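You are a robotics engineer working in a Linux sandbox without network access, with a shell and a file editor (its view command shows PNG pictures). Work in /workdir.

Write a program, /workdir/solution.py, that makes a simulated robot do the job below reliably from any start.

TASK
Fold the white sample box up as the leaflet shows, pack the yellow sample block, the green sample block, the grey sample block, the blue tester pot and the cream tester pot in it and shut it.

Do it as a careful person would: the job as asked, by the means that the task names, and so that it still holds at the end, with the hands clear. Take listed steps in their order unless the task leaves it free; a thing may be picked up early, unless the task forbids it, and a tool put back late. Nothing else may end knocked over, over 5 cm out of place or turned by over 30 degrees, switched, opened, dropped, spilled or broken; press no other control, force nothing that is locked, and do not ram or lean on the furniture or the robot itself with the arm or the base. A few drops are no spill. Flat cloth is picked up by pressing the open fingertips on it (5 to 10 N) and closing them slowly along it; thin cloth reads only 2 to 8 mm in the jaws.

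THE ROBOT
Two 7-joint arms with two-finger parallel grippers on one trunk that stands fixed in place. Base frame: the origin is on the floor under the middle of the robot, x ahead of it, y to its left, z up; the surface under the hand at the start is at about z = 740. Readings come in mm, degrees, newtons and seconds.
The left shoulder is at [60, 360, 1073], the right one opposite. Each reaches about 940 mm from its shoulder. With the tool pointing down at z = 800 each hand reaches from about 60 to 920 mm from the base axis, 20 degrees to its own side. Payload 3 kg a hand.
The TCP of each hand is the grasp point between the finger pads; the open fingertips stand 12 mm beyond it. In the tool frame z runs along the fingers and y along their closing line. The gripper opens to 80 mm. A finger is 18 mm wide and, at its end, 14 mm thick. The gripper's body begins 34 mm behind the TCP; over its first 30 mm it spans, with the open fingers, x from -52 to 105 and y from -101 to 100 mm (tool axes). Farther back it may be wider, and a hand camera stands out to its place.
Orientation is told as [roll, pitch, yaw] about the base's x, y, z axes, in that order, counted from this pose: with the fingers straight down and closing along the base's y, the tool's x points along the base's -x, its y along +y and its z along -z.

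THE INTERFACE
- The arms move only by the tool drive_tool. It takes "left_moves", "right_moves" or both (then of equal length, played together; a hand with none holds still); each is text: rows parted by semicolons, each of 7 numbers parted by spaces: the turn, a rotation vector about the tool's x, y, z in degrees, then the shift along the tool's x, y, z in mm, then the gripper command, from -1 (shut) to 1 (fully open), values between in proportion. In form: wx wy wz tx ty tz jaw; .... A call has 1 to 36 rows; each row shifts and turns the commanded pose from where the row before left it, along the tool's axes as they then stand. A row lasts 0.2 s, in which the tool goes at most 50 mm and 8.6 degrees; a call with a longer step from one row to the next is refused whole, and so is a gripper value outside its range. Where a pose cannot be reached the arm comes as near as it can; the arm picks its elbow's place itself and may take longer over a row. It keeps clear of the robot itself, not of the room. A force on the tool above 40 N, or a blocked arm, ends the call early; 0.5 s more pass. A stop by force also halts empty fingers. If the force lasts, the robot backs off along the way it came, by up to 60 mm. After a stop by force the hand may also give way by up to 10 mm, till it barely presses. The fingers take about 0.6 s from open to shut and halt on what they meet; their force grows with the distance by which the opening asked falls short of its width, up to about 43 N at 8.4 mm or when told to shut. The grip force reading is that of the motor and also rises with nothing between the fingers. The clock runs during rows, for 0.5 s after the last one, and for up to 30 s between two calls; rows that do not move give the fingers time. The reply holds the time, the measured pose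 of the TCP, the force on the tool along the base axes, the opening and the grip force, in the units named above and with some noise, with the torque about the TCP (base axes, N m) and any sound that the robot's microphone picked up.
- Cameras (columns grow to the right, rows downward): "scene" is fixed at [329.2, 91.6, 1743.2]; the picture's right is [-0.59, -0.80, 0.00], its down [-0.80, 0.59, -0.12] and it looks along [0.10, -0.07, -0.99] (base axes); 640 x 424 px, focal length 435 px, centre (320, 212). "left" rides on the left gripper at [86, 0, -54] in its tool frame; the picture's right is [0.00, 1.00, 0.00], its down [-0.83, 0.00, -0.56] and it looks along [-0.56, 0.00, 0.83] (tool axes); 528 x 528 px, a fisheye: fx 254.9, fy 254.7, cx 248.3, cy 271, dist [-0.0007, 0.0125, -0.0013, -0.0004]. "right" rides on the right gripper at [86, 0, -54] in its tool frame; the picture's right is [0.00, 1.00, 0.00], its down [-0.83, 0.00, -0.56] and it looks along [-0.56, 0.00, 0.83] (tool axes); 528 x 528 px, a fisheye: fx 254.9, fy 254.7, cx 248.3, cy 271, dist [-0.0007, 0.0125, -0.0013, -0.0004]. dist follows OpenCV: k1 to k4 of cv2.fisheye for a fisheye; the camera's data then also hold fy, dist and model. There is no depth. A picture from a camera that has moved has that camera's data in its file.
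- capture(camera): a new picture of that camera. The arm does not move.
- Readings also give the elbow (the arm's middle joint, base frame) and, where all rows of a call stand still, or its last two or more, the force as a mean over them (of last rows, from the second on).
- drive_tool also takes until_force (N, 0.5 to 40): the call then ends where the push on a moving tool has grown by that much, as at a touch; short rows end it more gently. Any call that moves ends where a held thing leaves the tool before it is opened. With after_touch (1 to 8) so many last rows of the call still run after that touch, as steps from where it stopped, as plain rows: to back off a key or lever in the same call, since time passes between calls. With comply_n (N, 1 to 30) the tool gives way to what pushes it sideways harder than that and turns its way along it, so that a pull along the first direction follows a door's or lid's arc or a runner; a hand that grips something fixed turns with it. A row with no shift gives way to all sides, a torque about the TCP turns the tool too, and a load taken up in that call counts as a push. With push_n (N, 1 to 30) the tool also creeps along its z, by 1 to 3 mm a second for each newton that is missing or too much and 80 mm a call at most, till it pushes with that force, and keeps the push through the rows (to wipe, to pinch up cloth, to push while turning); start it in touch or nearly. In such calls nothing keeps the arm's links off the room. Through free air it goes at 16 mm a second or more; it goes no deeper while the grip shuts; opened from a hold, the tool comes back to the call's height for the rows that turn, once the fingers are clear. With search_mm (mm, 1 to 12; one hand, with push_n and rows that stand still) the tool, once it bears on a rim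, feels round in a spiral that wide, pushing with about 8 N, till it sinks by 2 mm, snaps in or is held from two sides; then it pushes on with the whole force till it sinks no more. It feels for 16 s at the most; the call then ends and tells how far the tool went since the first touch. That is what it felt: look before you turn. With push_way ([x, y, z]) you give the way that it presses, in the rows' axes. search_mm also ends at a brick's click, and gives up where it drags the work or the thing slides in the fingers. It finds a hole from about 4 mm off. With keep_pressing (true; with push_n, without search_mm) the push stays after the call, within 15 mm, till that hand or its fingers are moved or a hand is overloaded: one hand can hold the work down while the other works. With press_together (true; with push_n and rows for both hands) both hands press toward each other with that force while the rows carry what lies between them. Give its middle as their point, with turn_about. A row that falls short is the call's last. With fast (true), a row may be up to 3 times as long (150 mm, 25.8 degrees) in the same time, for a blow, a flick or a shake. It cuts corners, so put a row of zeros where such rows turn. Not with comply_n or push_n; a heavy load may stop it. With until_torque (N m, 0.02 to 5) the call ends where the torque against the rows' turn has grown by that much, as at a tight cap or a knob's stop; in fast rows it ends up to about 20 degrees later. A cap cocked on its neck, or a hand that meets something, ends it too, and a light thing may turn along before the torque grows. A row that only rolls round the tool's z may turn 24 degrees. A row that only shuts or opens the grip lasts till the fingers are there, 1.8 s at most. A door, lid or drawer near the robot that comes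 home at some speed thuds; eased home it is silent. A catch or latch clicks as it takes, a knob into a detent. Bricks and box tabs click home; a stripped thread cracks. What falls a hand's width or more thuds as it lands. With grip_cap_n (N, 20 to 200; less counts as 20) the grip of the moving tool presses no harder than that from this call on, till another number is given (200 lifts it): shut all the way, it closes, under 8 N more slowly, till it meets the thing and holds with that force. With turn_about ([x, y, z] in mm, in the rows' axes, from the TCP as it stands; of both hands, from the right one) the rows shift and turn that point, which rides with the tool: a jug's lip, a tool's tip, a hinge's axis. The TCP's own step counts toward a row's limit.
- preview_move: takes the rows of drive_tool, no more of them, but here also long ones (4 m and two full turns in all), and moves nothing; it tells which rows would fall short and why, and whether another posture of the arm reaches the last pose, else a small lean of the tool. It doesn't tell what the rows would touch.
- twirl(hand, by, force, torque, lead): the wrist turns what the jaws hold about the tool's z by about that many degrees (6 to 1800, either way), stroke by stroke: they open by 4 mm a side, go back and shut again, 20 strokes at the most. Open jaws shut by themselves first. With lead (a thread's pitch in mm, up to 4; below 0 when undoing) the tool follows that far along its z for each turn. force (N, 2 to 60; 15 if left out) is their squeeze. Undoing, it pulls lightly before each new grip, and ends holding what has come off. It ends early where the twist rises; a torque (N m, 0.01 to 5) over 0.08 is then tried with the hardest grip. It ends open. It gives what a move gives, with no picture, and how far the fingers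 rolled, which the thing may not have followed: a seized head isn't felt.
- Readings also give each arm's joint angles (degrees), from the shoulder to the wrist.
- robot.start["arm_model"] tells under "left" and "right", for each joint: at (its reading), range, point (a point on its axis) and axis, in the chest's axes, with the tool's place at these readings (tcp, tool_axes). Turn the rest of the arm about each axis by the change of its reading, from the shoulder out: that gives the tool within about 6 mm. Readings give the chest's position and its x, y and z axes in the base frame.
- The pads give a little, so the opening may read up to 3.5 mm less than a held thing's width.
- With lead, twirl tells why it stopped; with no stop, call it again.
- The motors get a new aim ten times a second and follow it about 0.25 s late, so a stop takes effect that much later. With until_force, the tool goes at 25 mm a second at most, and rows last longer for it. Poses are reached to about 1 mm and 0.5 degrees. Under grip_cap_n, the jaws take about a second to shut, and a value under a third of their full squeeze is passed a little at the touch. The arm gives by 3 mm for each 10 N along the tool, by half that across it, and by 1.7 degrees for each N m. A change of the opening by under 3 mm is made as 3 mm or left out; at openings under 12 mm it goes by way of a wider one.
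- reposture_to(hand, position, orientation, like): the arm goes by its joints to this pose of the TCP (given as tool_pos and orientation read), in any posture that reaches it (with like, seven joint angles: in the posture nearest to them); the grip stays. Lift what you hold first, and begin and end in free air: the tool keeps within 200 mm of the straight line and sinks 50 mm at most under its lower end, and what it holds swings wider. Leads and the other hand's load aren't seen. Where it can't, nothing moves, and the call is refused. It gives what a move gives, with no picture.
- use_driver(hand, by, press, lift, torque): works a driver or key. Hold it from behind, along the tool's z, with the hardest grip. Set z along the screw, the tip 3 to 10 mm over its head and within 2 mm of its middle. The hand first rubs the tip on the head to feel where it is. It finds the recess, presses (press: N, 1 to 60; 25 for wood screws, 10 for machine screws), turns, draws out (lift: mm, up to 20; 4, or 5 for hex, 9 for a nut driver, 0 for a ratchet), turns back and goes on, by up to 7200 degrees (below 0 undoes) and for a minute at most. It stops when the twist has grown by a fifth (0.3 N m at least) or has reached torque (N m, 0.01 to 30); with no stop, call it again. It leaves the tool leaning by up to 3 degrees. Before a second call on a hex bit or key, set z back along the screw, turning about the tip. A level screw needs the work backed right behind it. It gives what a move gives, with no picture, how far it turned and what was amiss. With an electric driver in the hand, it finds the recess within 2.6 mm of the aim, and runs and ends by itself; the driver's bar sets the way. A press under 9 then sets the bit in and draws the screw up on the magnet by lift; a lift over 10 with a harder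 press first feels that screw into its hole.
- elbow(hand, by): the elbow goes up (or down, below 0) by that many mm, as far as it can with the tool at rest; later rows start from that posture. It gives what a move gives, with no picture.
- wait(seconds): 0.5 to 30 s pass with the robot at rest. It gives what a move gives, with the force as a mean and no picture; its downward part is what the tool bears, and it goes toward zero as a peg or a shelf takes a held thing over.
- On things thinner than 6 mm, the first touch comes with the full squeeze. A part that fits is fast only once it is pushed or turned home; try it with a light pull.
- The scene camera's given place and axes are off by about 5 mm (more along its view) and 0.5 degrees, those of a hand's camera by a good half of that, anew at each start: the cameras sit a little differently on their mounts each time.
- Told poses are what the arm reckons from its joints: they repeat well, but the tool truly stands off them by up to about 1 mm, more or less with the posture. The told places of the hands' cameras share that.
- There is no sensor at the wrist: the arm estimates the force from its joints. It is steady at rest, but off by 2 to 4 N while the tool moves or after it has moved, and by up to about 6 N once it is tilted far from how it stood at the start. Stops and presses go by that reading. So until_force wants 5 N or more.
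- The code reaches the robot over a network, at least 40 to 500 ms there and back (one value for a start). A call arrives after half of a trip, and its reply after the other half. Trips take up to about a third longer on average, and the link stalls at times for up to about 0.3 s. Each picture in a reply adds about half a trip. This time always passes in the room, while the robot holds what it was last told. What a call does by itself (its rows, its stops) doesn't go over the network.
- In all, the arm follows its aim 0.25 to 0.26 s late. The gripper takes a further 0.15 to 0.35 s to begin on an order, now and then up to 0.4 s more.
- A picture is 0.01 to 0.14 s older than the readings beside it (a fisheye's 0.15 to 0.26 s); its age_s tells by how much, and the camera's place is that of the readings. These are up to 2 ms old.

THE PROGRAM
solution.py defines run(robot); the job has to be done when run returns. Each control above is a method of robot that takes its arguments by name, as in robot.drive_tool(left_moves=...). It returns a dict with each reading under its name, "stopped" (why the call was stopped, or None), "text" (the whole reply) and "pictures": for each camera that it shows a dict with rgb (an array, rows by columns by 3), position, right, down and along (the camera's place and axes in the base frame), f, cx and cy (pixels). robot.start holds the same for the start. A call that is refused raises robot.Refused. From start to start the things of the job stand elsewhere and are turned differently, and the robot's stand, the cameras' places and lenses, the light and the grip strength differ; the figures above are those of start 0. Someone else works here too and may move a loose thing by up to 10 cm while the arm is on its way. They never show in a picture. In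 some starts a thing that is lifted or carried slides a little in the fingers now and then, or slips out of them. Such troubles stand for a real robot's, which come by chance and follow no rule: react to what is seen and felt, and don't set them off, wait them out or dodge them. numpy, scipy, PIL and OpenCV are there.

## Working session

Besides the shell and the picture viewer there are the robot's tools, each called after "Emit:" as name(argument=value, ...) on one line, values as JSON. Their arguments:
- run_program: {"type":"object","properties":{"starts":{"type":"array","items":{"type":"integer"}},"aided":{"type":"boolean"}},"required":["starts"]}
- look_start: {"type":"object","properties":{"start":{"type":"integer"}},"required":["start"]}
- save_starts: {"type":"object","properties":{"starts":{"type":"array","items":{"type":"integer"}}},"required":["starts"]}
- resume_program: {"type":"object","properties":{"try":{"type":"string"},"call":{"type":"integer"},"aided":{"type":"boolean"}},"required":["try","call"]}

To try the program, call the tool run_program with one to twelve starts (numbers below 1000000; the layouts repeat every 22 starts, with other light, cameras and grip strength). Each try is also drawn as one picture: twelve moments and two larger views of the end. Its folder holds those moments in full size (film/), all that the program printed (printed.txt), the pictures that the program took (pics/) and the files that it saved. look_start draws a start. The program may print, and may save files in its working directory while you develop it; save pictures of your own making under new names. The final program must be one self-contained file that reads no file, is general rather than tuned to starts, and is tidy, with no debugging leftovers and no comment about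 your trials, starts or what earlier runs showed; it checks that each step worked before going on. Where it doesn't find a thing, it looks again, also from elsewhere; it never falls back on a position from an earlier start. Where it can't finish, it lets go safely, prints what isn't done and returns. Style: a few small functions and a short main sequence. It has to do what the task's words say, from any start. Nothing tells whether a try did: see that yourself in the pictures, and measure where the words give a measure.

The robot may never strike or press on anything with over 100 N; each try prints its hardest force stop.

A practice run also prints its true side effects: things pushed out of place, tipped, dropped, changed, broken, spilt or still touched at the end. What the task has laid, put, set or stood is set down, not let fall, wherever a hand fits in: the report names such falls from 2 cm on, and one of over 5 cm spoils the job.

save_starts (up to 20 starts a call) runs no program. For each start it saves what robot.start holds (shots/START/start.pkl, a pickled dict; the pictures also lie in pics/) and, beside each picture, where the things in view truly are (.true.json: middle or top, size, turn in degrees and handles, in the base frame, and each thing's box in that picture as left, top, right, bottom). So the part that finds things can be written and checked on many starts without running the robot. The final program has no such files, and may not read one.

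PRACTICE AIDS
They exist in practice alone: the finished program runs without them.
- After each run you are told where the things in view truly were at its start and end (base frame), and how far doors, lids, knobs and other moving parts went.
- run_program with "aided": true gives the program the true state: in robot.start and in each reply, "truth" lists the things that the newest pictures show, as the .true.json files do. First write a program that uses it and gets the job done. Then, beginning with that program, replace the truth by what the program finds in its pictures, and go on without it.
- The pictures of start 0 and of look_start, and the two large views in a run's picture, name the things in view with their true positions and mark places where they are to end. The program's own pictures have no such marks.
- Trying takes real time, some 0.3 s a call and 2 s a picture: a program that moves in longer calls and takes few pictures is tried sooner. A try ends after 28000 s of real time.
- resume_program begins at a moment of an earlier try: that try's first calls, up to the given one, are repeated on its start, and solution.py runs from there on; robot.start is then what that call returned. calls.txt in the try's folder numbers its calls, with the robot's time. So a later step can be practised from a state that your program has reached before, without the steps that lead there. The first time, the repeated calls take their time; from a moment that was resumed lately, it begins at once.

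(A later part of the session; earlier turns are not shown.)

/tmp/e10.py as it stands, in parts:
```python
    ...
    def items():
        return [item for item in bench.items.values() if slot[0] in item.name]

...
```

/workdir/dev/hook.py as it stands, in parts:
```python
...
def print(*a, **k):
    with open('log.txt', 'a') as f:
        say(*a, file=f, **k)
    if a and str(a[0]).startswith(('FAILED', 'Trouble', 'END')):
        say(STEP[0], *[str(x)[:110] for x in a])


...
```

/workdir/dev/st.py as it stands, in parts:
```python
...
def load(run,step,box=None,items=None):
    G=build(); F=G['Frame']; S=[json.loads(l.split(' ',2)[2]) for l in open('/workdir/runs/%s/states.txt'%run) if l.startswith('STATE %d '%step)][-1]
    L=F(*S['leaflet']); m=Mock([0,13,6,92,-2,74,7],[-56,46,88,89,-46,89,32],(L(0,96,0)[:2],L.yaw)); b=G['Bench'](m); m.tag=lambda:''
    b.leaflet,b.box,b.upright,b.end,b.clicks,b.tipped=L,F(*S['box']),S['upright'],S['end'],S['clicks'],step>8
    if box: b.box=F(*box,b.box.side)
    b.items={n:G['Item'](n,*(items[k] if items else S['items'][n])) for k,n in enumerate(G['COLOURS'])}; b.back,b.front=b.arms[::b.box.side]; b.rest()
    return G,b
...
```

```bash
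cd /workdir && cat src/e_fold.py
```

```text
# ---------------------------------------------------------------- folding

class Panel:
    """A panel of the blank and the finger edge that folds it, in the upright plane across its crease."""

    def __init__(self, bench, crease, out, width, turn, wedge=0, edge=None):
        self.bench, self.width = bench, width
        self.crease, self.out = np.array([*crease, 0.0]), np.array([*out, 0.0])
        self.turn = rot(np.cross(Z, self.out), wedge) @ turn
        self.edge = np.array(edge or (low_corner(turn), -14 * np.sign(turn[:, 1] @ self.out), TIP))
        self.floor = 3 + abs((self.edge[0] - low_corner(turn)) * turn[2, 0])

    def at(self, u, z):
        return self.bench.pose(self.crease + self.out * u + Z * z, self.turn, self.edge)

    def behind(self, angle, radius):
        c, s = cs(angle)
        return self.at(radius * c + 1.5 * s, 1.5 + radius * s - 1.5 * c)

    def read(self, arm):
        (p, R), box = arm.pose, self.bench.box
        d = box.local(p + R @ box.flip @ self.edge) - self.crease
        return d @ self.out, d[2]

    def sweep(self, peak):
        """The outermost poses of a fold."""
        return [self.at(self.width + 8, 3), self.behind(peak, self.width - 9), self.at(15, self.width + 15)]

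    def lifting(self, low, end):
        L = self.width
        return [self.at(L + 8, self.floor)] + [self.at((L - 4) * cs(a)[0], max(self.floor, (L - 3) * cs(a)[1] - low - a / 18)) for a in range(10, end + 1, 7)]


def scoop(arm, panel, give, more):
    """Press on a flat panel's cut edge and lift it by friction, so that a finger can get under it."""
    L, give = panel.width, give + .5 * arm.bench.attempt
    arm.move(panel.at(L + 7, 60))
    arm.grip(0, grip_cap_n=200)
    arm.move(panel.at(L + 7, 5))
    arm.move(panel.at(L + 7, -2), step=2)
    floor, aim = panel.read(arm)[1] - 1, L + 1.5 - give
    for _ in range(4):
        arm.move(panel.at(aim, floor), step=3)
        edge = panel.read(arm)[0]
        load = edge - aim
        if edge < L - 9:
            return arm.move(panel.at(L + 8, 3), step=10)
        if -.3 < load - give < 1:
            break
        aim -= 1.1 * (give - load)

    def arc(angle):
        c, s = cs(angle)
        press = load + more * np.interp(angle, (0, 10, 22, 40), (0, 1, 1, -1))
        return panel.at(edge - L + (L - press) * c, floor + (L - press + press * c) * s)

    c, s = cs(45)
    arm.move(*map(arc, np.r_[np.arange(0, 20, 85 / L), np.arange(20, 47, 170 / L)]))
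    arm.move(panel.at((L + 6) * c, (L + 6) * s), panel.at(L + 8, (L + 6) * s), step=10)


def overbend(arm, panel, peak, dwell):
    """Push a lifted panel past upright and hold it there, since the card springs back."""
    L = panel.width
    way = panel.lifting(6, 80) + [panel.behind(a, L - 9) for a in [*range(90, peak, 8), peak]]
    arm.move(way[0])
    arm.move(*way[1:], step=8)
    arm.settle(dwell)
    arm.move(*[panel.behind(a, L - 9) for a in range(peak, 70, -20)], panel.at(15, L + 15), step=15)


def stands(arm, panel):
    """Feel with a pinch whether a panel stands upright."""
    over, astride = (arm.bench.pose(panel.crease + 3 * panel.out + (panel.width + z) * Z, panel.turn) for z in (18, -12))
    arm.move(over)
    arm.grip(44)
    arm.move(astride, step=10)
    with suppress(Trouble):
        arm.grip(0, grip_cap_n=20)
    found = arm.has_card()
    arm.grip(26)
    arm.move(over)
    return found


def fold_up(hold, lying, lifted, preload, peak, dwell):
    """Fold a flat panel upright with the free hand."""
    arm = hold.arm.other
    hold.follow()
    arm.approach(0, *hold.way())
    if not (arm.bench.attempt and stands(arm, lifted)):
        scoop(arm, lying, *preload)
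        hold.follow()
        overbend(arm, lifted, peak, dwell)
        if not stands(arm, lifted):
            raise Trouble('the card did not fold')


def half(shape, s):
    return shape[shape[:, 0] * s > 0]


def fold_side(bench, s):
    """Either hand may hold while the other folds, whichever leaves room."""
    def recipe(holder, k):
        lying, lifted = (Panel(bench, (81.5 * s, -28 * k), (s, 0), 47, stance(90 * k, 15 * k), wedge) for wedge in (-3, 0))
        hold = Hold(holder, (-31 * s, 59 * k, 3), stance(-90 * k, -5 * k), lambda: [lying.at(54, 0), *lifted.sweep(153)])
        return min(hold.room(), 30) - 5 * (k < 0), hold, lying, lifted

    def best():
        return max(recipe(bench.back, 1), recipe(bench.front, -1), key=lambda found: found[0])

    shape = np.vstack([LID, FRONT, SIDES if s < 0 else half(SIDES, s)])
    prepare(bench, shape, 200 - 45 * s, -25, lambda: best()[0], [(150 * s, -28), (150 * s, 28)])
    _, hold, lying, lifted = best()
    hold.press(57 - 7 * s)
    fold_up(hold, lying, lifted, (5.5, 2.5), 153, 28)


def fold_ear(bench, sx, sy):
    """Pinch an ear and turn it about its crease."""
    arm, holder = (bench.front, bench.back)[::-sy]

    def pose(angle, yaw, up=41):
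        swing = rot(Y, 8 * sx) @ rot(Z, sx * sy * angle)
        return bench.pose([81.5 * sx, 78.3 * sy, 1.5] + swing @ [0, 38 * sy - 2, up], swing @ stance(yaw), (0, 0, 0))

    def way(yaw):
        return [pose(angle, yaw) for angle in (0, 49, 98, 146, 85)]

    def best_yaw():
        return max((90, -90), key=lambda yaw: arm.plan(*way(yaw))[1])

    hold = Hold(holder, (0, 30 - 180 * sy, 3), stance(90 * sy, 10 * sy), lambda: way(best_yaw()))
    prepare(bench, np.vstack([LID, FRONT]), 185, -5, hold.room)
    hold.press(80)
    hold.follow()
    yaw = best_yaw()
    arm.approach(50, *way(yaw))
    arm.move(pose(0, yaw), step=20)
    arm.pinch()
    arm.move(*[pose(angle, yaw) for angle in np.linspace(0, 146, 20)[1:]])
    arm.settle(10)
    if not arm.has_card():
        raise Trouble('the ear slipped out of the fingers')
    arm.move(*[pose(angle, yaw) for angle in np.linspace(146, 85, 9)[1:]])
    arm.grip(25)
    arm.move(pose(85, yaw, 75))


def roll_front(bench):
    """With the sides drawn upright by their back ears, roll the front panels over and come down astride the double wall."""
    arm, turn = bench.front, stance(180)

    def finger(angle, back):
        (c, s), (c2, s2) = cs(angle), cs(2 * angle)
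        return bench.pose((50, -81.5 + 6.6 * s + 33 * s2 - 1.5 * c2 - back, 48.8 + 6.6 * c + 33 * c2 + 1.5 * s2), turn)

    lying, wall = Panel(bench, (50, -112.5), (0, -1), 70, stance(180, 0, 6), -2), Panel(bench, (50, -81.5), (0, -1), 101, turn)
    hold = Hold(bench.back, (0, 90, 48), stance(-90, -3), lambda: [lying.at(77, 0), finger(35, 14), finger(72, 15)])
    prepare(bench, np.vstack([LID, FRONT]), 185, -5, hold.room, [(50, -205)])
    hold.press(78, 20)
    with suppress(Trouble):
        bench.back.press(20, 67)
    bench.back.press(24)
    arm.approach(0, *hold.way())
    scoop(arm, lying, 5, 2)
    for low, end in ((10, 66), (15, 87)):
        arm.move(wall.at(109, 60), wall.at(109, 6), step=20)
        arm.move(wall.at(108, 3), wall.at(105, 1.3), wall.at(97, 1.3), *wall.lifting(low, end)[2:], step=8)
    arm.move(*[finger(angle, 14) for angle in range(20, 40, 5)], step=8)
    for jaw in (16, 32, 50):
        arm.move(*[finger(35, 14 + jaw / 2)] * 3, jaw=jaw)
    for angle, jaw in ((42, 50), (48, 52), (54, 51), (60, 41), (66, 35), (72, 30)):
        with suppress(Trouble):
            arm.move(*[finger(angle, jaw / 2)] * 3, jaw=jaw)
    with suppress(Trouble):
        arm.move(bench.pose((50, -68.4, 12.5), turn), step=4)


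def press_tabs(bench):
    """Press the wall top with the palm till the tabs click; in turn the fingers are loose and just guide the inner wall."""
    arm = bench.front

    def palm(z):
        return bench.pose((50, -78.2, z), stance(180))

    def press(jaw):
        with suppress(Trouble):
            arm.grip(jaw)
            arm.move(palm(6), *[palm(-3)] * 3, step=2)
            arm.move(palm(7))

    with suppress(Trouble):
        arm.move(*[palm(14.5)] * 4, jaw=0, grip_cap_n=200)
    for guide in (8.6, 8, 7, 8.6, 0) * 2 if arm.width > 6 else ():
        press(14)
        if bench.clicks:
            with suppress(Trouble):
                arm.move(*[palm(2)] * 7, push_n=25)
            return arm.rise(22)
        press(guide)


def fold_front(bench):
    if not bench.clicks:
        roll_front(bench)
        bench.back.rise(72)
        press_tabs(bench)
        bench.front.grip(30)
    if not bench.clicks:
        raise Trouble('the tabs did not click home')


def raise_back(bench):
    """Fold the back crease by tipping the tray over while the lid is held flat."""
    arm = bench.front

    def finger(angle, press):
        return bench.pose([0, 81.5, 1.5] + rot(X, -angle) @ [0, press - 164.5, 12], stance(90, 10), (-9, 0, TIP))

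    hold = Hold(bench.back, (0, 254, 2), stance(-90, -20), lambda: [finger(0, -15), finger(45, 2), finger(92, 2), finger(56, -25)])
    prepare(bench, LID, 190, -170, hold.room, [(0, -100)])
    hold.press(80, 22)
    arm.approach(0, *hold.way())
    arm.move(above(finger(0, -15), 20), finger(0, -8))
    arm.move(finger(0, 4), step=3)
    bench.tipped = True
    arm.move(*[finger(angle, 4 if angle < 30 else 2) for angle in np.linspace(0, 92, 36)[1:]])
    arm.settle(28)
    arm.move(*[finger(angle, 1) for angle in range(92, 55, -3)], finger(56, -25))
    bench.check_gone(TRAY, LID)


def fold_flap(bench):
    """Bend the flap only a little: its spring against the front wall is what keeps the lid shut."""
    lying = Panel(bench, (0, 281.3), (0, 1), 39, stance(0, 0, 8), -3)
    lifted = Panel(bench, (0, 281.3), (0, 1), 39, stance(-90, -8), edge=(-9, 0, TIP))
    hold = Hold(bench.front, (0, 147, 2), stance(90), lambda: [lying.at(46, 0), *lifted.sweep(96)])
    prepare(bench, LID, 190, -170, hold.room, [(0, 343)])
    hold.press(80, 28)
    hold.follow()
    bench.back.approach(0, *hold.way())
    scoop(bench.back, lying, 4.5, 1.5)
    hold.follow()
    overbend(bench.back, lifted, 96, .5)
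    bench.check_gone(FLAP, WINGS)


def fold_wing(bench, s):
    lying, lifted = (Panel(bench, (77 * s, 255), (s, 0), 38, stance(-90, -15), wedge) for wedge in (-3, 0))
    hold = Hold(bench.front, (-10 * s, 147, 2), stance(90), lambda: [lying.at(45, 0), *lifted.sweep(160)])
    prepare(bench, WINGS if s < 0 else half(WINGS, s), 195 - 40 * s, -170, hold.room, [(137 * s, 244)])
    hold.press(70, 28)
    fold_up(hold, lying, lifted, (5, 1.5), 160, 15)


def set_upright(bench):
    box = prepare(bench, BENT_FLAP, 195, -170, lambda: bench.front.room_for(righting(bench, 40)), grid((-66, 66, 33), (-68, 32, 25)))
    if not bench.upright:
        carry_tray(bench, box, 40)
        bench.find_box(TRAY)
    if not bench.upright:
        raise Trouble('the box still lies on its lid')


def shut(bench):
    """Swing the lid over, steer its flap in behind the front wall and press it level."""
    front, back = bench.front, bench.back

    def lid(angle):
        c, s = cs(angle)
        hinge, radius, up = (1.5, 195 + angle / 12, 22) if angle <= 70 else (1.5, 179, 0)
        if angle > 90:
            hinge, radius = 48.3, np.interp(angle, (94, 118), (132, 92))
        return bench.pose((0, 81.5 + radius * c + 1.5 * s, hinge + radius * s - 1.5 * c), stance(-90, -20), (-9, 0, TIP - up))

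    def flap(angle, radius=38, back=0):
        (c, s), (c2, s2) = cs(22), cs(angle)
        return bench.pose((0, 81.5 - 153 * c - radius * c2 - back, 48.3 + 153 * s - radius * s2), stance(90, 24), (-9, 0, TIP - 8))

    def way():
        return [bench.pose((0, 340, 190), stance(-90, -20)), *map(lid, range(26, 183, 26))]

    hold = Hold(front, (0, -80, 51), stance(90, 28), way)
    prepare(bench, TRAY, 190, -120, hold.room)
    hold.press(70, 10)
    back.go(*way())
    back.move(lid(26), jaw=0)
    back.move(*map(lid, range(30, 132, 4)), step=15)
    front.rise(68)
    front.move(flap(0, 90), jaw=60)
    back.move(*map(lid, [*range(134, 159, 4), 159]), step=15)
    front.move(flap(26, 70), flap(26, 45), step=15)
    front.move(flap(26, 39), *map(flap, range(29, 88, 3)), step=3)
    for angle, way in ((161, 1), (163, 3), (165, 5), (167, 6.5), (169, 8)):
        back.move(lid(angle), step=1.5)
        front.move(flap(86, 38, way), step=3)
    front.move(flap(86, 38, 20), step=3)
    front.move(flap(0, 130))
    back.move(*map(lid, range(170, 183)))
    back.settle(20)
    back.move(above(back.aim, 25), step=2)
    bench.survey()
    inside = bench.box.origin + grid((-63, 63, 7), (-63, 63, 7), (0, 0, 1))
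    if any(fit_item(bench.views, name, inside, 3) for name in ('yellow sample block', 'blue tester pot')):
        raise Trouble('the lid did not stay shut')


# ---------------------------------------------------------------- the job

def steps():
    """The job as (what is done, function, arguments), in the leaflet's order."""
    return [('find the blank', get_ready),
            *[('fold a side up', fold_side, s) for s in (-1, 1)],
            *[('fold an ear in', fold_ear, sx, sy) for sy in (-1, 1) for sx in (1, -1)],
            ('fold the front wall', fold_front),
            ('fold the back wall up', raise_back),
            ('fold the flap in', fold_flap),
            *[('fold a wing in', fold_wing, s) for s in (-1, 1)],
            ('set the box on its base', set_upright),
            *[('pack a sample', pack, count) for count in range(len(COLOURS))],
            ('shut the lid', shut)]


def insist(bench, step, *arguments):
    """Do a step, and begin it again from a new look when it goes wrong."""
    for bench.attempt in (0, 1, 2, 3, 4, 1, 2, 3, 4):
        try:
            step(bench, *arguments)
            return True
        except (Trouble, bench.robot.Refused) as trouble:
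            print('Trouble:', trouble)
    return False


def run(robot):
    bench, todo = Bench(robot), steps()
    while todo and insist(bench, *todo[0][1:]):
        todo.pop(0)
    insist(bench, Bench.rest)
    print('Not done: ' + ', '.join(step[0] for step in todo) if todo else 'The box is folded, packed and shut.')
```

```bash
cd /workdir && ./pq 96 1046 11 16 | head -120; grep '!!' runs/096_start1046/log.txt | cut -c1-260 | head -30
```

```text
== 11 fold a wing in t=1469 cpu=223
 680 box [739.6 -292.8 8.3] 120:0.62 120:0.70 (11.6 -12.8 2.3) bw=37
 699 box [670.3 -334.8 8.2] 120:0.70 (6.3 -15.8 1.2) llw=88
 718 box [656.8 -335.2 7.2] 120:0.71 (2.8 -14.2 0.2)
 737 box [654.1 -337.3 7.9] 120:0.66 (3.1 -15.3 0.9)
 !! 748 ['fold_up:1058', 'approach:426'] stopped (left hand): the arm was blocked (upper arm on something outsi [] [7, 47, 29, 76, -14, 51, -48] [-37, 60, 54, 111, -68, 5
Trouble: the card did not fold
 !! 772 ['rise:349', 'g:1391'] stopped in row 4 (left hand): the arm was blocked; the commanded pose [] [8, 42, 28, 85, -9, 48, -49] [-36, 60, 54, 111, -68, 50, -41]
 784 box [662.2 -341.4 12.1] 120:0.71 (6.2 -15.4 1.1)
 !! 812 ['overbend:1034', 'g:1391'] stopped in row 1 (left hand): the force on the tool passed its limit a [] [24, 72, 12, 55, 0, 45, -51] [-37, 59, 54, 112, -67, 48, -47
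Trouble: the left arm was held up
 827 box [656.7 -339.8 10.6] 120:0.68 (-0.3 -14.8 -0.4)
 !! 857 ['overbend:1034', 'g:1391'] stopped in row 1 (left hand): the force on the tool passed its limit a [] [22, 72, 15, 54, -3, 46, -52] [-37, 59, 54, 112, -68, 48, -4
Trouble: the left arm was held up
 872 box [664.3 -337.8 12.9] 120:0.61 120:0.70 (6.3 -13.8 0.9) rlw=16 tilt=35
== 12 set the box on its base t=1980 cpu=338
 924 box [666.8 -336.2 14. ] 120:0.72 (7.8 -12.2 2.0) rlw=28
 943 box [679.2 -260.4 9.4] 120:0.63 120:0.63 120:0.24 (8.2 -12.4 1.4) rlw=88
 959 box [679.7 -258.7 10.3] 120:0.69 (-0.3 2.3 1.3) tilt=0
== 13 pack a sample t=2073 cpu=354
 963 box [679.5 -258.6 10.2] 120:0.67 (-0.5 2.4 1.2)
 979 box [726. -208. 9.1] 120:0.70 (-1.0 1.9 1.1)
 !! 981 ['approach:427', 'g:1391'] stopped in row 3 (right hand): the force on the tool passed its limit [] [57, 27, -50, 83, 21, 80, 6] [76, -34, -99, 150, -58, 41, -73]
Trouble: the right arm was held up
 990 box [725.7 -207.4 9.1] 120:0.68 (-1.3 2.6 1.1)
 !! 997 ['take:695', 'g:1391'] stopped in row 2 (right hand): the force on the tool passed its limit [] [57, 27, -50, 83, 21, 80, 6] [55, 10, -66, 152, 20, 26, 53]
Trouble: the right arm was held up
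 1006 box [726. -207.9 9. ] 120:0.71 (-1.0 2.1 1.0) ls=91
 !! 1008 ['approach:427', 'g:1391'] stopped in row 3 (right hand): the force on the tool passed its limit [] [57, 27, -50, 83, 21, 80, 6] [58, 9, -68, 154, 20, 24, -127]
Trouble: the right arm was held up
 1017 box [725.7 -208. 9.1] 120:0.65 120:0.41 120:0.65 (-1.3 1.9 1.1)
 took green right 39.4 green(-1.8 0.9 1.7)
 1041 box [726.1 -207.6 9.4] 120:0.70 (-0.9 2.4 1.4)
 took green right 54.4 green(-2.7 2.2 2.1)
 1065 box [725.3 -207.9 8.6] 120:0.66 (-1.7 2.1 0.6)
== 14 pack a sample t=2297 cpu=409
 1069 box [725.3 -207.7 8.5] 120:0.66 (-1.7 2.3 0.5)
 !! 1076 ['take:695', 'g:1391'] stopped in row 2 (right hand): the force on the tool passed its limit [] [57, 27, -50, 83, 21, 80, 6] [57, 9, -67, 153, 21, 25, -128]
Trouble: the right arm was held up
 1085 box [725.2 -207. 8.6] 120:0.65 (-1.8 2.9 0.6)
 !! 1087 ['approach:427', 'g:1391'] stopped in row 3 (right hand): the force on the tool passed its limit [] [57, 27, -50, 83, 21, 80, 6] [57, 8, -68, 154, 19, 24, -127]
Trouble: the right arm was held up
 1096 box [725.2 -207.7 8.6] 120:0.65 (-1.8 2.3 0.6)
 !! 1103 ['take:695', 'g:1391'] stopped in row 2 (right hand): the force on the tool passed its limit [] [57, 27, -50, 83, 21, 80, 6] [57, 10, -68, 153, 20, 26, -127]
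Trouble: the right arm was held up
 1112 box [725.1 -207.3 8.5] 120:0.65 (-1.9 2.7 0.5)
 took grey left 54.4 grey(-2.5 0.8 -0.6)
 1136 box [725.1 -206.8 8.5] 120:0.66 (-1.9 3.2 0.5)
 took grey right 54.4 grey(-3.6 2.6 -0.4)
 1161 box [725.5 -207.7 8.9] 120:0.66 (-1.5 2.3 0.9) bw=35
== 15 pack a sample t=2495 cpu=453
 1165 box [725.5 -207.6 8.7] 120:0.68 (-1.5 2.4 0.7)
 !! 1168 ['confirm:616', 'look:301'] stopped (right hand): the force on the tool passed its limit at 40 N ( [] [57, 27, -50, 83, 20, 79, 7] [57, 8, -68, 154, 19, 25, -127
 !! 1172 ['take:695', 'g:1391'] stopped in row 2 (right hand): the force on the tool passed its limit [] [57, 27, -50, 83, 20, 79, 7] [56, 10, -67, 153, 20, 27, -127]
Trouble: the right arm was held up
 1181 box [725.1 -208.3 8.5] 120:0.63 120:0.41 120:0.63 (-1.9 1.7 0.5)
 !! 1188 ['take:695', 'g:1391'] stopped in row 2 (right hand): the force on the tool passed its limit [] [57, 27, -50, 83, 20, 79, 6] [53, 9, -64, 153, 18, 26, -125]
Trouble: the right arm was held up
 1197 box [725.1 -207.3 8.4] 120:0.62 120:0.43 120:0.62 (-1.9 2.7 0.4)
 !! 1204 ['take:695', 'g:1391'] stopped in row 2 (right hand): the force on the tool passed its limit [] [57, 27, -49, 83, 20, 79, 7] [52, 7, -63, 154, 16, 24, -125]
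Trouble: the right arm was held up
 1213 box [725.2 -208.3 8.3] 120:0.61 120:0.41 120:0.61 (-1.8 1.7 0.3)
 slot pot [-29 41 90] 0
 took blue right 40.5 blue(-0.2 3.9 -41.0)
 1238 box [724.7 -207.8 8.9] 120:0.63 120:0.40 120:0.63 (-2.3 2.2 -0.1)
== 16 pack a sample t=2644 cpu=489
 1242 box [724.7 -208. 8.9] 120:0.63 120:0.40 120:0.63 (-2.3 1.9 -0.1)
 slot block [48 -14 0] 0
 !! 1249 ['take:695', 'g:1391'] stopped in row 2 (right hand): the force on the tool passed its limit [] [56, 26, -49, 83, 20, 79, 7] [-102, 36, 80, 148, -58, 44, -73]
Trouble: the right arm was held up
 1258 box [724.7 -208.8 8.7] 120:0.61 120:0.40 120:0.61 (-2.3 1.2 -0.3)
 slot block [48 -14 0] 0
 !! 1265 ['take:695', 'g:1391'] stopped in row 2 (right hand): the force on the tool passed its limit [] [56, 26, -49, 83, 20, 79, 7] [55, 10, -66, 153, 19, 26, 54]
Trouble: the right arm was held up
 1274 box [724.3 -207.8 8.8] 120:0.61 120:0.38 120:0.61 (-2.7 2.2 -0.2)
 slot block [48 -14 0] 0
 !! 1276 ['approach:427', 'g:1391'] stopped in row 3 (right hand): the force on the tool passed its limit [] [56, 26, -49, 83, 20, 79, 7] [76, -33, -100, 150, -58, 40, -7
Trouble: the right arm was held up
 1285 box [724.6 -207.3 8.8] 120:0.61 120:0.39 120:0.61 (-2.4 2.7 -0.2)
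 slot pot [31 45 62] 0
 took cream left 40.8 cream(-2.5 -2.5 -58.9)
 1309 box [724.8 -208.2 8.9] 120:0.67 (-2.2 1.8 -0.1)
 slot pot [31 45 62] 0
Trouble: the cream cannot be carried to the box
 1316 box [724.7 -208. 8.7] 120:0.67 (-2.3 1.9 -0.3)
 slot block [48 -14 0] 0
 !! 1318 ['approach:427', 'g:1391'] stopped in row 3 (right hand): the force on the tool passed its limit [] [57, 27, -51, 83, 21, 80, 6] [52, 7, -64, 154, 16, 24, -124]
Trouble: the right arm was held up
 1327 box [724.5 -208.8 8.7] 120:0.63 120:0.39 120:0.63 (-2.5 1.2 -0.3)
 slot block [48 -14 0] 0
 !! 1329 ['approach:427', 'g:1391'] stopped in row 3 (right hand): the force on the tool passed its limit [] [57, 27, -50, 83, 21, 80, 6] [57, 8, -68, 154, 19, 24, 53]
Trouble: the right arm was held up
 1338 box [724.7 -208. 8.8] 120:0.66 (-2.3 1.9 -0.2)
 slot block [48 -14 0] 0
 !! 1345 ['take:695', 'g:1391'] stopped in row 2 (right hand): the force on the tool passed its limit [] [57, 27, -50, 83, 21, 80, 6] [77, -33, -100, 150, -58, 40, -73]
Trouble: the right arm was held up
 1354 box [724.5 -208. 8.7] 120:0.63 120:0.41 120:0.63 (-2.5 1.9 -0.3)
 slot pot [31 45 62] 0
 took cream left 40.5 cream(2.2 -2.3 -67.0)
 !! 1364 ['put:707', 'g:1391'] stopped in row 5 (left hand): the held thing left the tool; the comman [] [53, 28, -21, 127, 22, 28, -156] [-64, 31, 71, 90, -30, 80, 10]
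Trouble: a sample slipped out of the fingers
 1376 box [724.6 -208.7 8.7] 120:0.64 120:0.40 120:0.64 (-2.4 1.3 -0.3)
 slot block [48 -14 0] 0
 !! 1383 ['take:695', 'g:1391'] stopped in row 2 (right hand): the force on the tool passed its limit [] [56, 26, -49, 83, 20, 79, 7] [-100, 28, 78, 150, -51, 38, -77]
Trouble: the right arm was held up
FAILED AssertionError() []

END 1386 ls=91 rs=89 lfe=90 rbe=85 rfe=90 lbe=86 fw=89 iw=89 wt=90 tilt=0 bw=35 lf=51 llw=88 rlw=88
    !! call 476 ['grip:327', 'g:1391'] stopped in row 2 (right hand): the held thing left the tool; the comma [] [28, 46, 4, 92, -1, 40, -49] [-21, 65, 49, 86, -56, 55, -144]
    !! call 748 ['fold_up:1058', 'approach:426'] stopped (left hand): the arm was blocked (upper arm on something outsi [] [7, 47, 29, 76, -14, 51, -48] [-37, 60, 54, 111, -68, 50, -41]
    !! call 772 ['rise:349', 'g:1391'] stopped in row 4 (left hand): the arm was blocked; the commanded pose  [] [8, 42, 28, 85, -9, 48, -49] [-36, 60, 54, 111, -68, 50, -41]
    !! call 812 ['overbend:1034', 'g:1391'] stopped in row 1 (left hand): the force on the tool passed its limit a [] [24, 72, 12, 55, 0, 45, -51] [-37, 59, 54, 112, -67, 48, -47]
    !! call 857 ['overbend:1034', 'g:1391'] stopped in row 1 (left hand): the force on the tool passed its limit a [] [22, 72, 15, 54, -3, 46, -52] [-37, 59, 54, 112, -68, 48, -44]
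    !! call 981 ['approach:427', 'g:1391'] stopped in row 3 (right hand): the force on the tool passed its limit  [] [57, 27, -50, 83, 21, 80, 6] [76, -34, -99, 150, -58, 41, -73]
    !! call 997 ['take:695', 'g:1391'] stopped in row 2 (right hand): the force on the tool passed its limit  [] [57, 27, -50, 83, 21, 80, 6] [55, 10, -66, 152, 20, 26, 53]
    !! call 1008 ['approach:427', 'g:1391'] stopped in row 3 (right hand): the force on the tool passed its limit  [] [57, 27, -50, 83, 21, 80, 6] [58, 9, -68, 154, 20, 24, -127]
    !! call 1076 ['take:695', 'g:1391'] stopped in row 2 (right hand): the force on the tool passed its limit  [] [57, 27, -50, 83, 21, 80, 6] [57, 9, -67, 153, 21, 25, -128]
    !! call 1087 ['approach:427', 'g:1391'] stopped in row 3 (right hand): the force on the tool passed its limit  [] [57, 27, -50, 83, 21, 80, 6] [57, 8, -68, 154, 19, 24, -127]
    !! call 1103 ['take:695', 'g:1391'] stopped in row 2 (right hand): the force on the tool passed its limit  [] [57, 27, -50, 83, 21, 80, 6] [57, 10, -68, 153, 20, 26, -127]
    !! call 1168 ['confirm:616', 'look:301'] stopped (right hand): the force on the tool passed its limit at 40 N ( [] [57, 27, -50, 83, 20, 79, 7] [57, 8, -68, 154, 19, 25, -127]
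    !! call 1172 ['take:695', 'g:1391'] stopped in row 2 (right hand): the force on the tool passed its limit  [] [57, 27, -50, 83, 20, 79, 7] [56, 10, -67, 153, 20, 27, -127]
    !! call 1188 ['take:695', 'g:1391'] stopped in row 2 (right hand): the force on the tool passed its limit  [] [57, 27, -50, 83, 20, 79, 6] [53, 9, -64, 153, 18, 26, -125]
    !! call 1204 ['take:695', 'g:1391'] stopped in row 2 (right hand): the force on the tool passed its limit  [] [57, 27, -49, 83, 20, 79, 7] [52, 7, -63, 154, 16, 24, -125]
    !! call 1249 ['take:695', 'g:1391'] stopped in row 2 (right hand): the force on the tool passed its limit  [] [56, 26, -49, 83, 20, 79, 7] [-102, 36, 80, 148, -58, 44, -73]
    !! call 1265 ['take:695', 'g:1391'] stopped in row 2 (right hand): the force on the tool passed its limit  [] [56, 26, -49, 83, 20, 79, 7] [55, 10, -66, 153, 19, 26, 54]
    !! call 1276 ['approach:427', 'g:1391'] stopped in row 3 (right hand): the force on the tool passed its limit  [] [56, 26, -49, 83, 20, 79, 7] [76, -33, -100, 150, -58, 40, -73]
    !! call 1318 ['approach:427', 'g:1391'] stopped in row 3 (right hand): the force on the tool passed its limit  [] [57, 27, -51, 83, 21, 80, 6] [52, 7, -64, 154, 16, 24, -124]
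    !! call 1329 ['approach:427', 'g:1391'] stopped in row 3 (right hand): the force on the tool passed its limit  [] [57, 27, -50, 83, 21, 80, 6] [57, 8, -68, 154, 19, 24, 53]
    !! call 1345 ['take:695', 'g:1391'] stopped in row 2 (right hand): the force on the tool passed its limit  [] [57, 27, -50, 83, 21, 80, 6] [77, -33, -100, 150, -58, 40, -73]
    !! call 1364 ['put:707', 'g:1391'] stopped in row 5 (left hand): the held thing left the tool; the comman [] [53, 28, -21, 127, 22, 28, -156] [-64, 31, 71, 90, -30, 80, 10]
    !! call 1383 ['take:695', 'g:1391'] stopped in row 2 (right hand): the force on the tool passed its limit  [] [56, 26, -49, 83, 20, 79, 7] [-100, 28, 78, 150, -51, 38, -77]
```

```bash
cd /workdir && ./pq 96 1057 13 14 | head -60; grep '!!' runs/096_start1057/log.txt | cut -c1-260 | head -10; ls runs/096_start1057
```

```text
== 13 pack a sample t=1875 cpu=234
 777 box [629.2 167.2 -6.4] 120:0.74 (0.2 -0.8 -0.4)
 793 box [701.5 116.4 -4.8] 120:0.79 (-0.5 -0.7 0.2) llw=89
 took yellow left 54.3 yellow(1.5 0.8 -0.4)
 816 box [701.3 116.4 -4.7] 120:0.80 (-0.7 -0.7 0.3)
== 14 pack a sample t=1982 cpu=254
 820 box [701.4 116.4 -4.8] 120:0.80 (-0.6 -0.7 0.2)
 !! 827 ['take:695', 'g:1391'] stopped in row 2 (right hand): the arm was blocked; the commanded pose [] [-4, 14, 11, 92, -3, 74, 7] [-38, 17, 29, 153, -33, 14, 119]
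Trouble: the right arm was held up
 838 box [701.4 116.4 -4.7] 120:0.79 (-0.6 -0.7 0.3)
 took green right 54.3 green(0.6 1.3 0.4)
Trouble: the spot is not free
 864 box [701.4 116.2 -4.9] 120:0.79 (-0.6 -0.8 0.1)
 took green right 55.2 green(0.8 1.5 0.4)
Trouble: the spot is not free
 890 box [701.4 116.1 -4.8] 120:0.77 (-0.6 -0.9 0.2)
 took grey left 54.3 grey(1.9 0.4 0.3)
 914 box [701.6 116.4 -4.8] 120:0.78 (-0.4 -0.7 0.2)
    !! call 278 ['grip:327', 'g:1391'] stopped in row 1 (left hand): the force on the tool passed its limit a [] [9, 41, 18, 114, -17, 26, -59] [-4, 58, 36, 89, -28, 36, -46]
    !! call 827 ['take:695', 'g:1391'] stopped in row 2 (right hand): the arm was blocked; the commanded pose [] [-4, 14, 11, 92, -3, 74, 7] [-38, 17, 29, 153, -33, 14, 119]
    !! call 929 ['put:710', 'g:1391'] stopped in row 9 (right hand): the force on the tool passed its limit  [] [0, 13, 7, 93, -2, 74, 7] [-5, 13, 5, 165, -25, 2, 120]
calls.txt
film
film.png
log.txt
pics
printed.txt
replies.txt
solution.py
states.txt
```

```bash
cd /workdir; python3 - <<'E'
import json,glob
for s in (12,1,5,13,20,0):
    f=glob.glob(f'shots/{s}/pics/*scene*.true.json') or glob.glob(f'shots/{s}/*scene*.true.json')
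    d=json.load(open(f[0]))
    print(s)
    for t in (d if isinstance(d,list) else d.get('things',d)):
        if isinstance(t,dict) and not any(k in t.get('name','') for k in ('sample','tester')): print('  ',{k:v for k,v in t.items() if k!='box'})
E
```

```text
12
   {'name': 'leaflet', 'centre': [352.0, -15.0, 873.0], 'size': [420.0, 193.0, 265.0], 'yaw': 98.0, 'tilt': 0, 'foot_top_z': [740.0, 1005.0]}
   {'name': 'utility room door lever', 'centre': [284.0, 491.0, 1021.0], 'handles': [[207.0, 524.0, 1022.0]], 'moves': 'turns', 'axis': [-1.0, 0.04, 0.0], 'pivot': [263.0, 452.0, 1020.0], 'now': -0.0, 'shut_open': [0.0, 40.0]}
   {'name': 'sprayer pump barrel', 'centre': [346.0, -493.0, 815.0], 'size': [88.0, 72.0, 150.0], 'yaw': 120.0, 'tilt': 0, 'foot_top_z': [740.0, 890.0]}
1
   {'name': 'leaflet', 'centre': [356.0, 133.0, 873.0], 'size': [420.0, 193.0, 265.0], 'yaw': 85.0, 'tilt': 0, 'foot_top_z': [740.0, 1005.0]}
5
   {'name': 'sprayer pump barrel', 'centre': [396.0, -393.0, 815.0], 'size': [88.0, 72.0, 150.0], 'yaw': 120.0, 'tilt': 0, 'foot_top_z': [740.0, 890.0]}
13
   {'name': 'leaflet', 'centre': [349.0, 36.0, 873.0], 'size': [420.0, 193.0, 265.0], 'yaw': 92.0, 'tilt': 0, 'foot_top_z': [740.0, 1005.0]}
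20
   {'name': 'leaflet', 'centre': [351.0, 144.0, 873.0], 'size': [420.0, 193.0, 265.0], 'yaw': 93.0, 'tilt': 0, 'foot_top_z': [740.0, 1005.0]}
   {'name': 'sprayer pump barrel', 'centre': [346.0, -343.0, 815.0], 'size': [88.0, 72.0, 150.0], 'yaw': 120.0, 'tilt': 0, 'foot_top_z': [740.0, 890.0]}
0
   {'name': 'leaflet', 'centre': [811.0, 24.0, 873.0], 'size': [420.0, 193.0, 265.0], 'yaw': -94.0, 'tilt': 0, 'foot_top_z': [740.0, 1005.0]}
   {'name': 'utility room door lever', 'centre': [866.0, -491.0, 1021.0], 'handles': [[943.0, -524.0, 1022.0]], 'moves': 'turns', 'axis': [1.0, -0.03, 0.0], 'pivot': [887.0, -452.0, 1020.0], 'now': -0.0, 'shut_open': [0.0, 40.0]}
   {'name': 'sprayer pump barrel', 'centre': [804.0, 493.0, 815.0], 'size': [88.0, 72.0, 150.0], 'yaw': -60.0, 'tilt': 0, 'foot_top_z': [740.0, 890.0]}
```

```bash
cd /workdir && grep -n -E "^ *(82[0-9]|8[3-6][0-9]) " runs/096_start1057/replies.txt | cut -c1-220 | head -50; head -3 runs/096_start1057/replies.txt | cut -c1-300
```

```text
693:821 go:417 B(-201.8 500.7 197.8) w25.5 f[-2 -1 -1] 
694:822 approach:427 B(-201.7 501.6 102.8) w80.1 f[-1 -1 -1] 
695:823 settle:298 B(-201.8 501.6 102.9) w80.1 f[-1 -1 -1] 
696:825 settle:298 B(-201.8 501.6 102.9) w80.1 f[-1 -1 0] 
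697:827 take:695 B(-201.9 499.9 40.0) w68.7 f[-2 0 -1] stopped in row 2 (right hand): the arm was blocked; the commanded pose is now the measured one
698:828 go:417 B(-201.6 500.1 39.8) w68.7 f[-2 0 -2] 
699:829 settle:298 B(-201.6 500.0 39.7) w68.7 f[-2 0 -1] 
700:830 rise:349 B(-201.4 500.5 118.5) w68.7 f[-1 -1 -3] 
701:831 go:417 B(-201.3 500.7 118.3) w68.7 f[-1 -1 -3] 
702:832 settle:298 B(-201.3 500.7 118.3) w68.7 f[-1 -1 -3] 
703:833 rise:349 B(-201.2 500.7 197.4) w68.7 f[0 1 0] 
704:834 go:417 
705:835 settle:298 
706:837 settle:298 
707:839 go:417 B(-201.2 466.8 198.4) w68.7 f[-2 0 -2] 
708:840 approach:427 B(-201.9 483.7 103.2) w79.5 f[-1 1 -1] 
709:841 settle:298 B(-202.0 483.6 103.3) w79.5 f[-2 1 -1] 
710:843 settle:298 B(-202.0 483.7 103.3) w79.5 f[-1 1 -1] 
711:845 take:695 B(-202.4 500.4 31.8) w68.7 f[0 -1 -1] 
712:846 take:696 B(-202.0 500.0 8.2) w68.7 f[-1 0 -1] 
713:847 take:698 B(-202.1 500.0 8.2) w54.3 f[-1 0 -1] 
714:848 put:707 B(-315.7 486.3 54.8) w54.3 f[23 -4 -1] 
715:849 put:710 B(-314.2 485.6 54.8) w54.3 f[6 -2 0] stopped in row 2 (right hand): the force on the tool changed by as much as was asked; the commanded pose now lies on the row's line, as far along as the tool got
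716:850 put:707 B(-203.0 500.8 51.8) w54.3 f[-1 0 -1] 
717:851 put:710 B(-204.0 500.9 8.0) w54.3 f[-1 0 0] stopped in row 12 (right hand): the force on the tool changed by as much as was asked; the commanded pose now lies on the row's line, as far along as the tool got
718:852 put:713 B(-203.9 500.9 8.0) w61.5 f[-2 -1 -1] 
719:853 put:714 B(-203.5 500.5 67.9) w61.5 f[0 0 -2] 
720:854 go:417 B(-203.3 500.7 67.8) w61.5 f[-1 0 -2] 
721:855 settle:298 B(-203.3 500.7 67.8) w61.5 f[-1 0 -2] 
722:856 rise:349 B(-203.6 491.3 117.9) w61.5 f[-1 0 -1] 
723:857 go:417 B(-203.5 491.4 117.8) w61.5 f[-1 0 -1] 
724:858 settle:298 B(-203.6 491.4 117.8) w61.5 f[-1 0 -1] 
725:859 rise:349 B(-203.0 476.5 199.2) w61.5 f[-1 -1 -1] 
726:860 go:417 
727:861 settle:298 
728:863 settle:298 
729:865 go:417 B(-202.1 502.5 198.2) w61.5 f[-1 -1 1] 
730:866 approach:427 B(-201.9 501.4 103.0) w80.1 f[-1 -1 -2] 
731:867 settle:298 B(-202.1 501.7 103.0) w80.1 f[0 -1 -2] 
732:869 settle:298 B(-202.1 501.7 103.0) w80.1 f[-1 0 -2] 
11 settle:298 
12 rise:349 
13 go:417 
```

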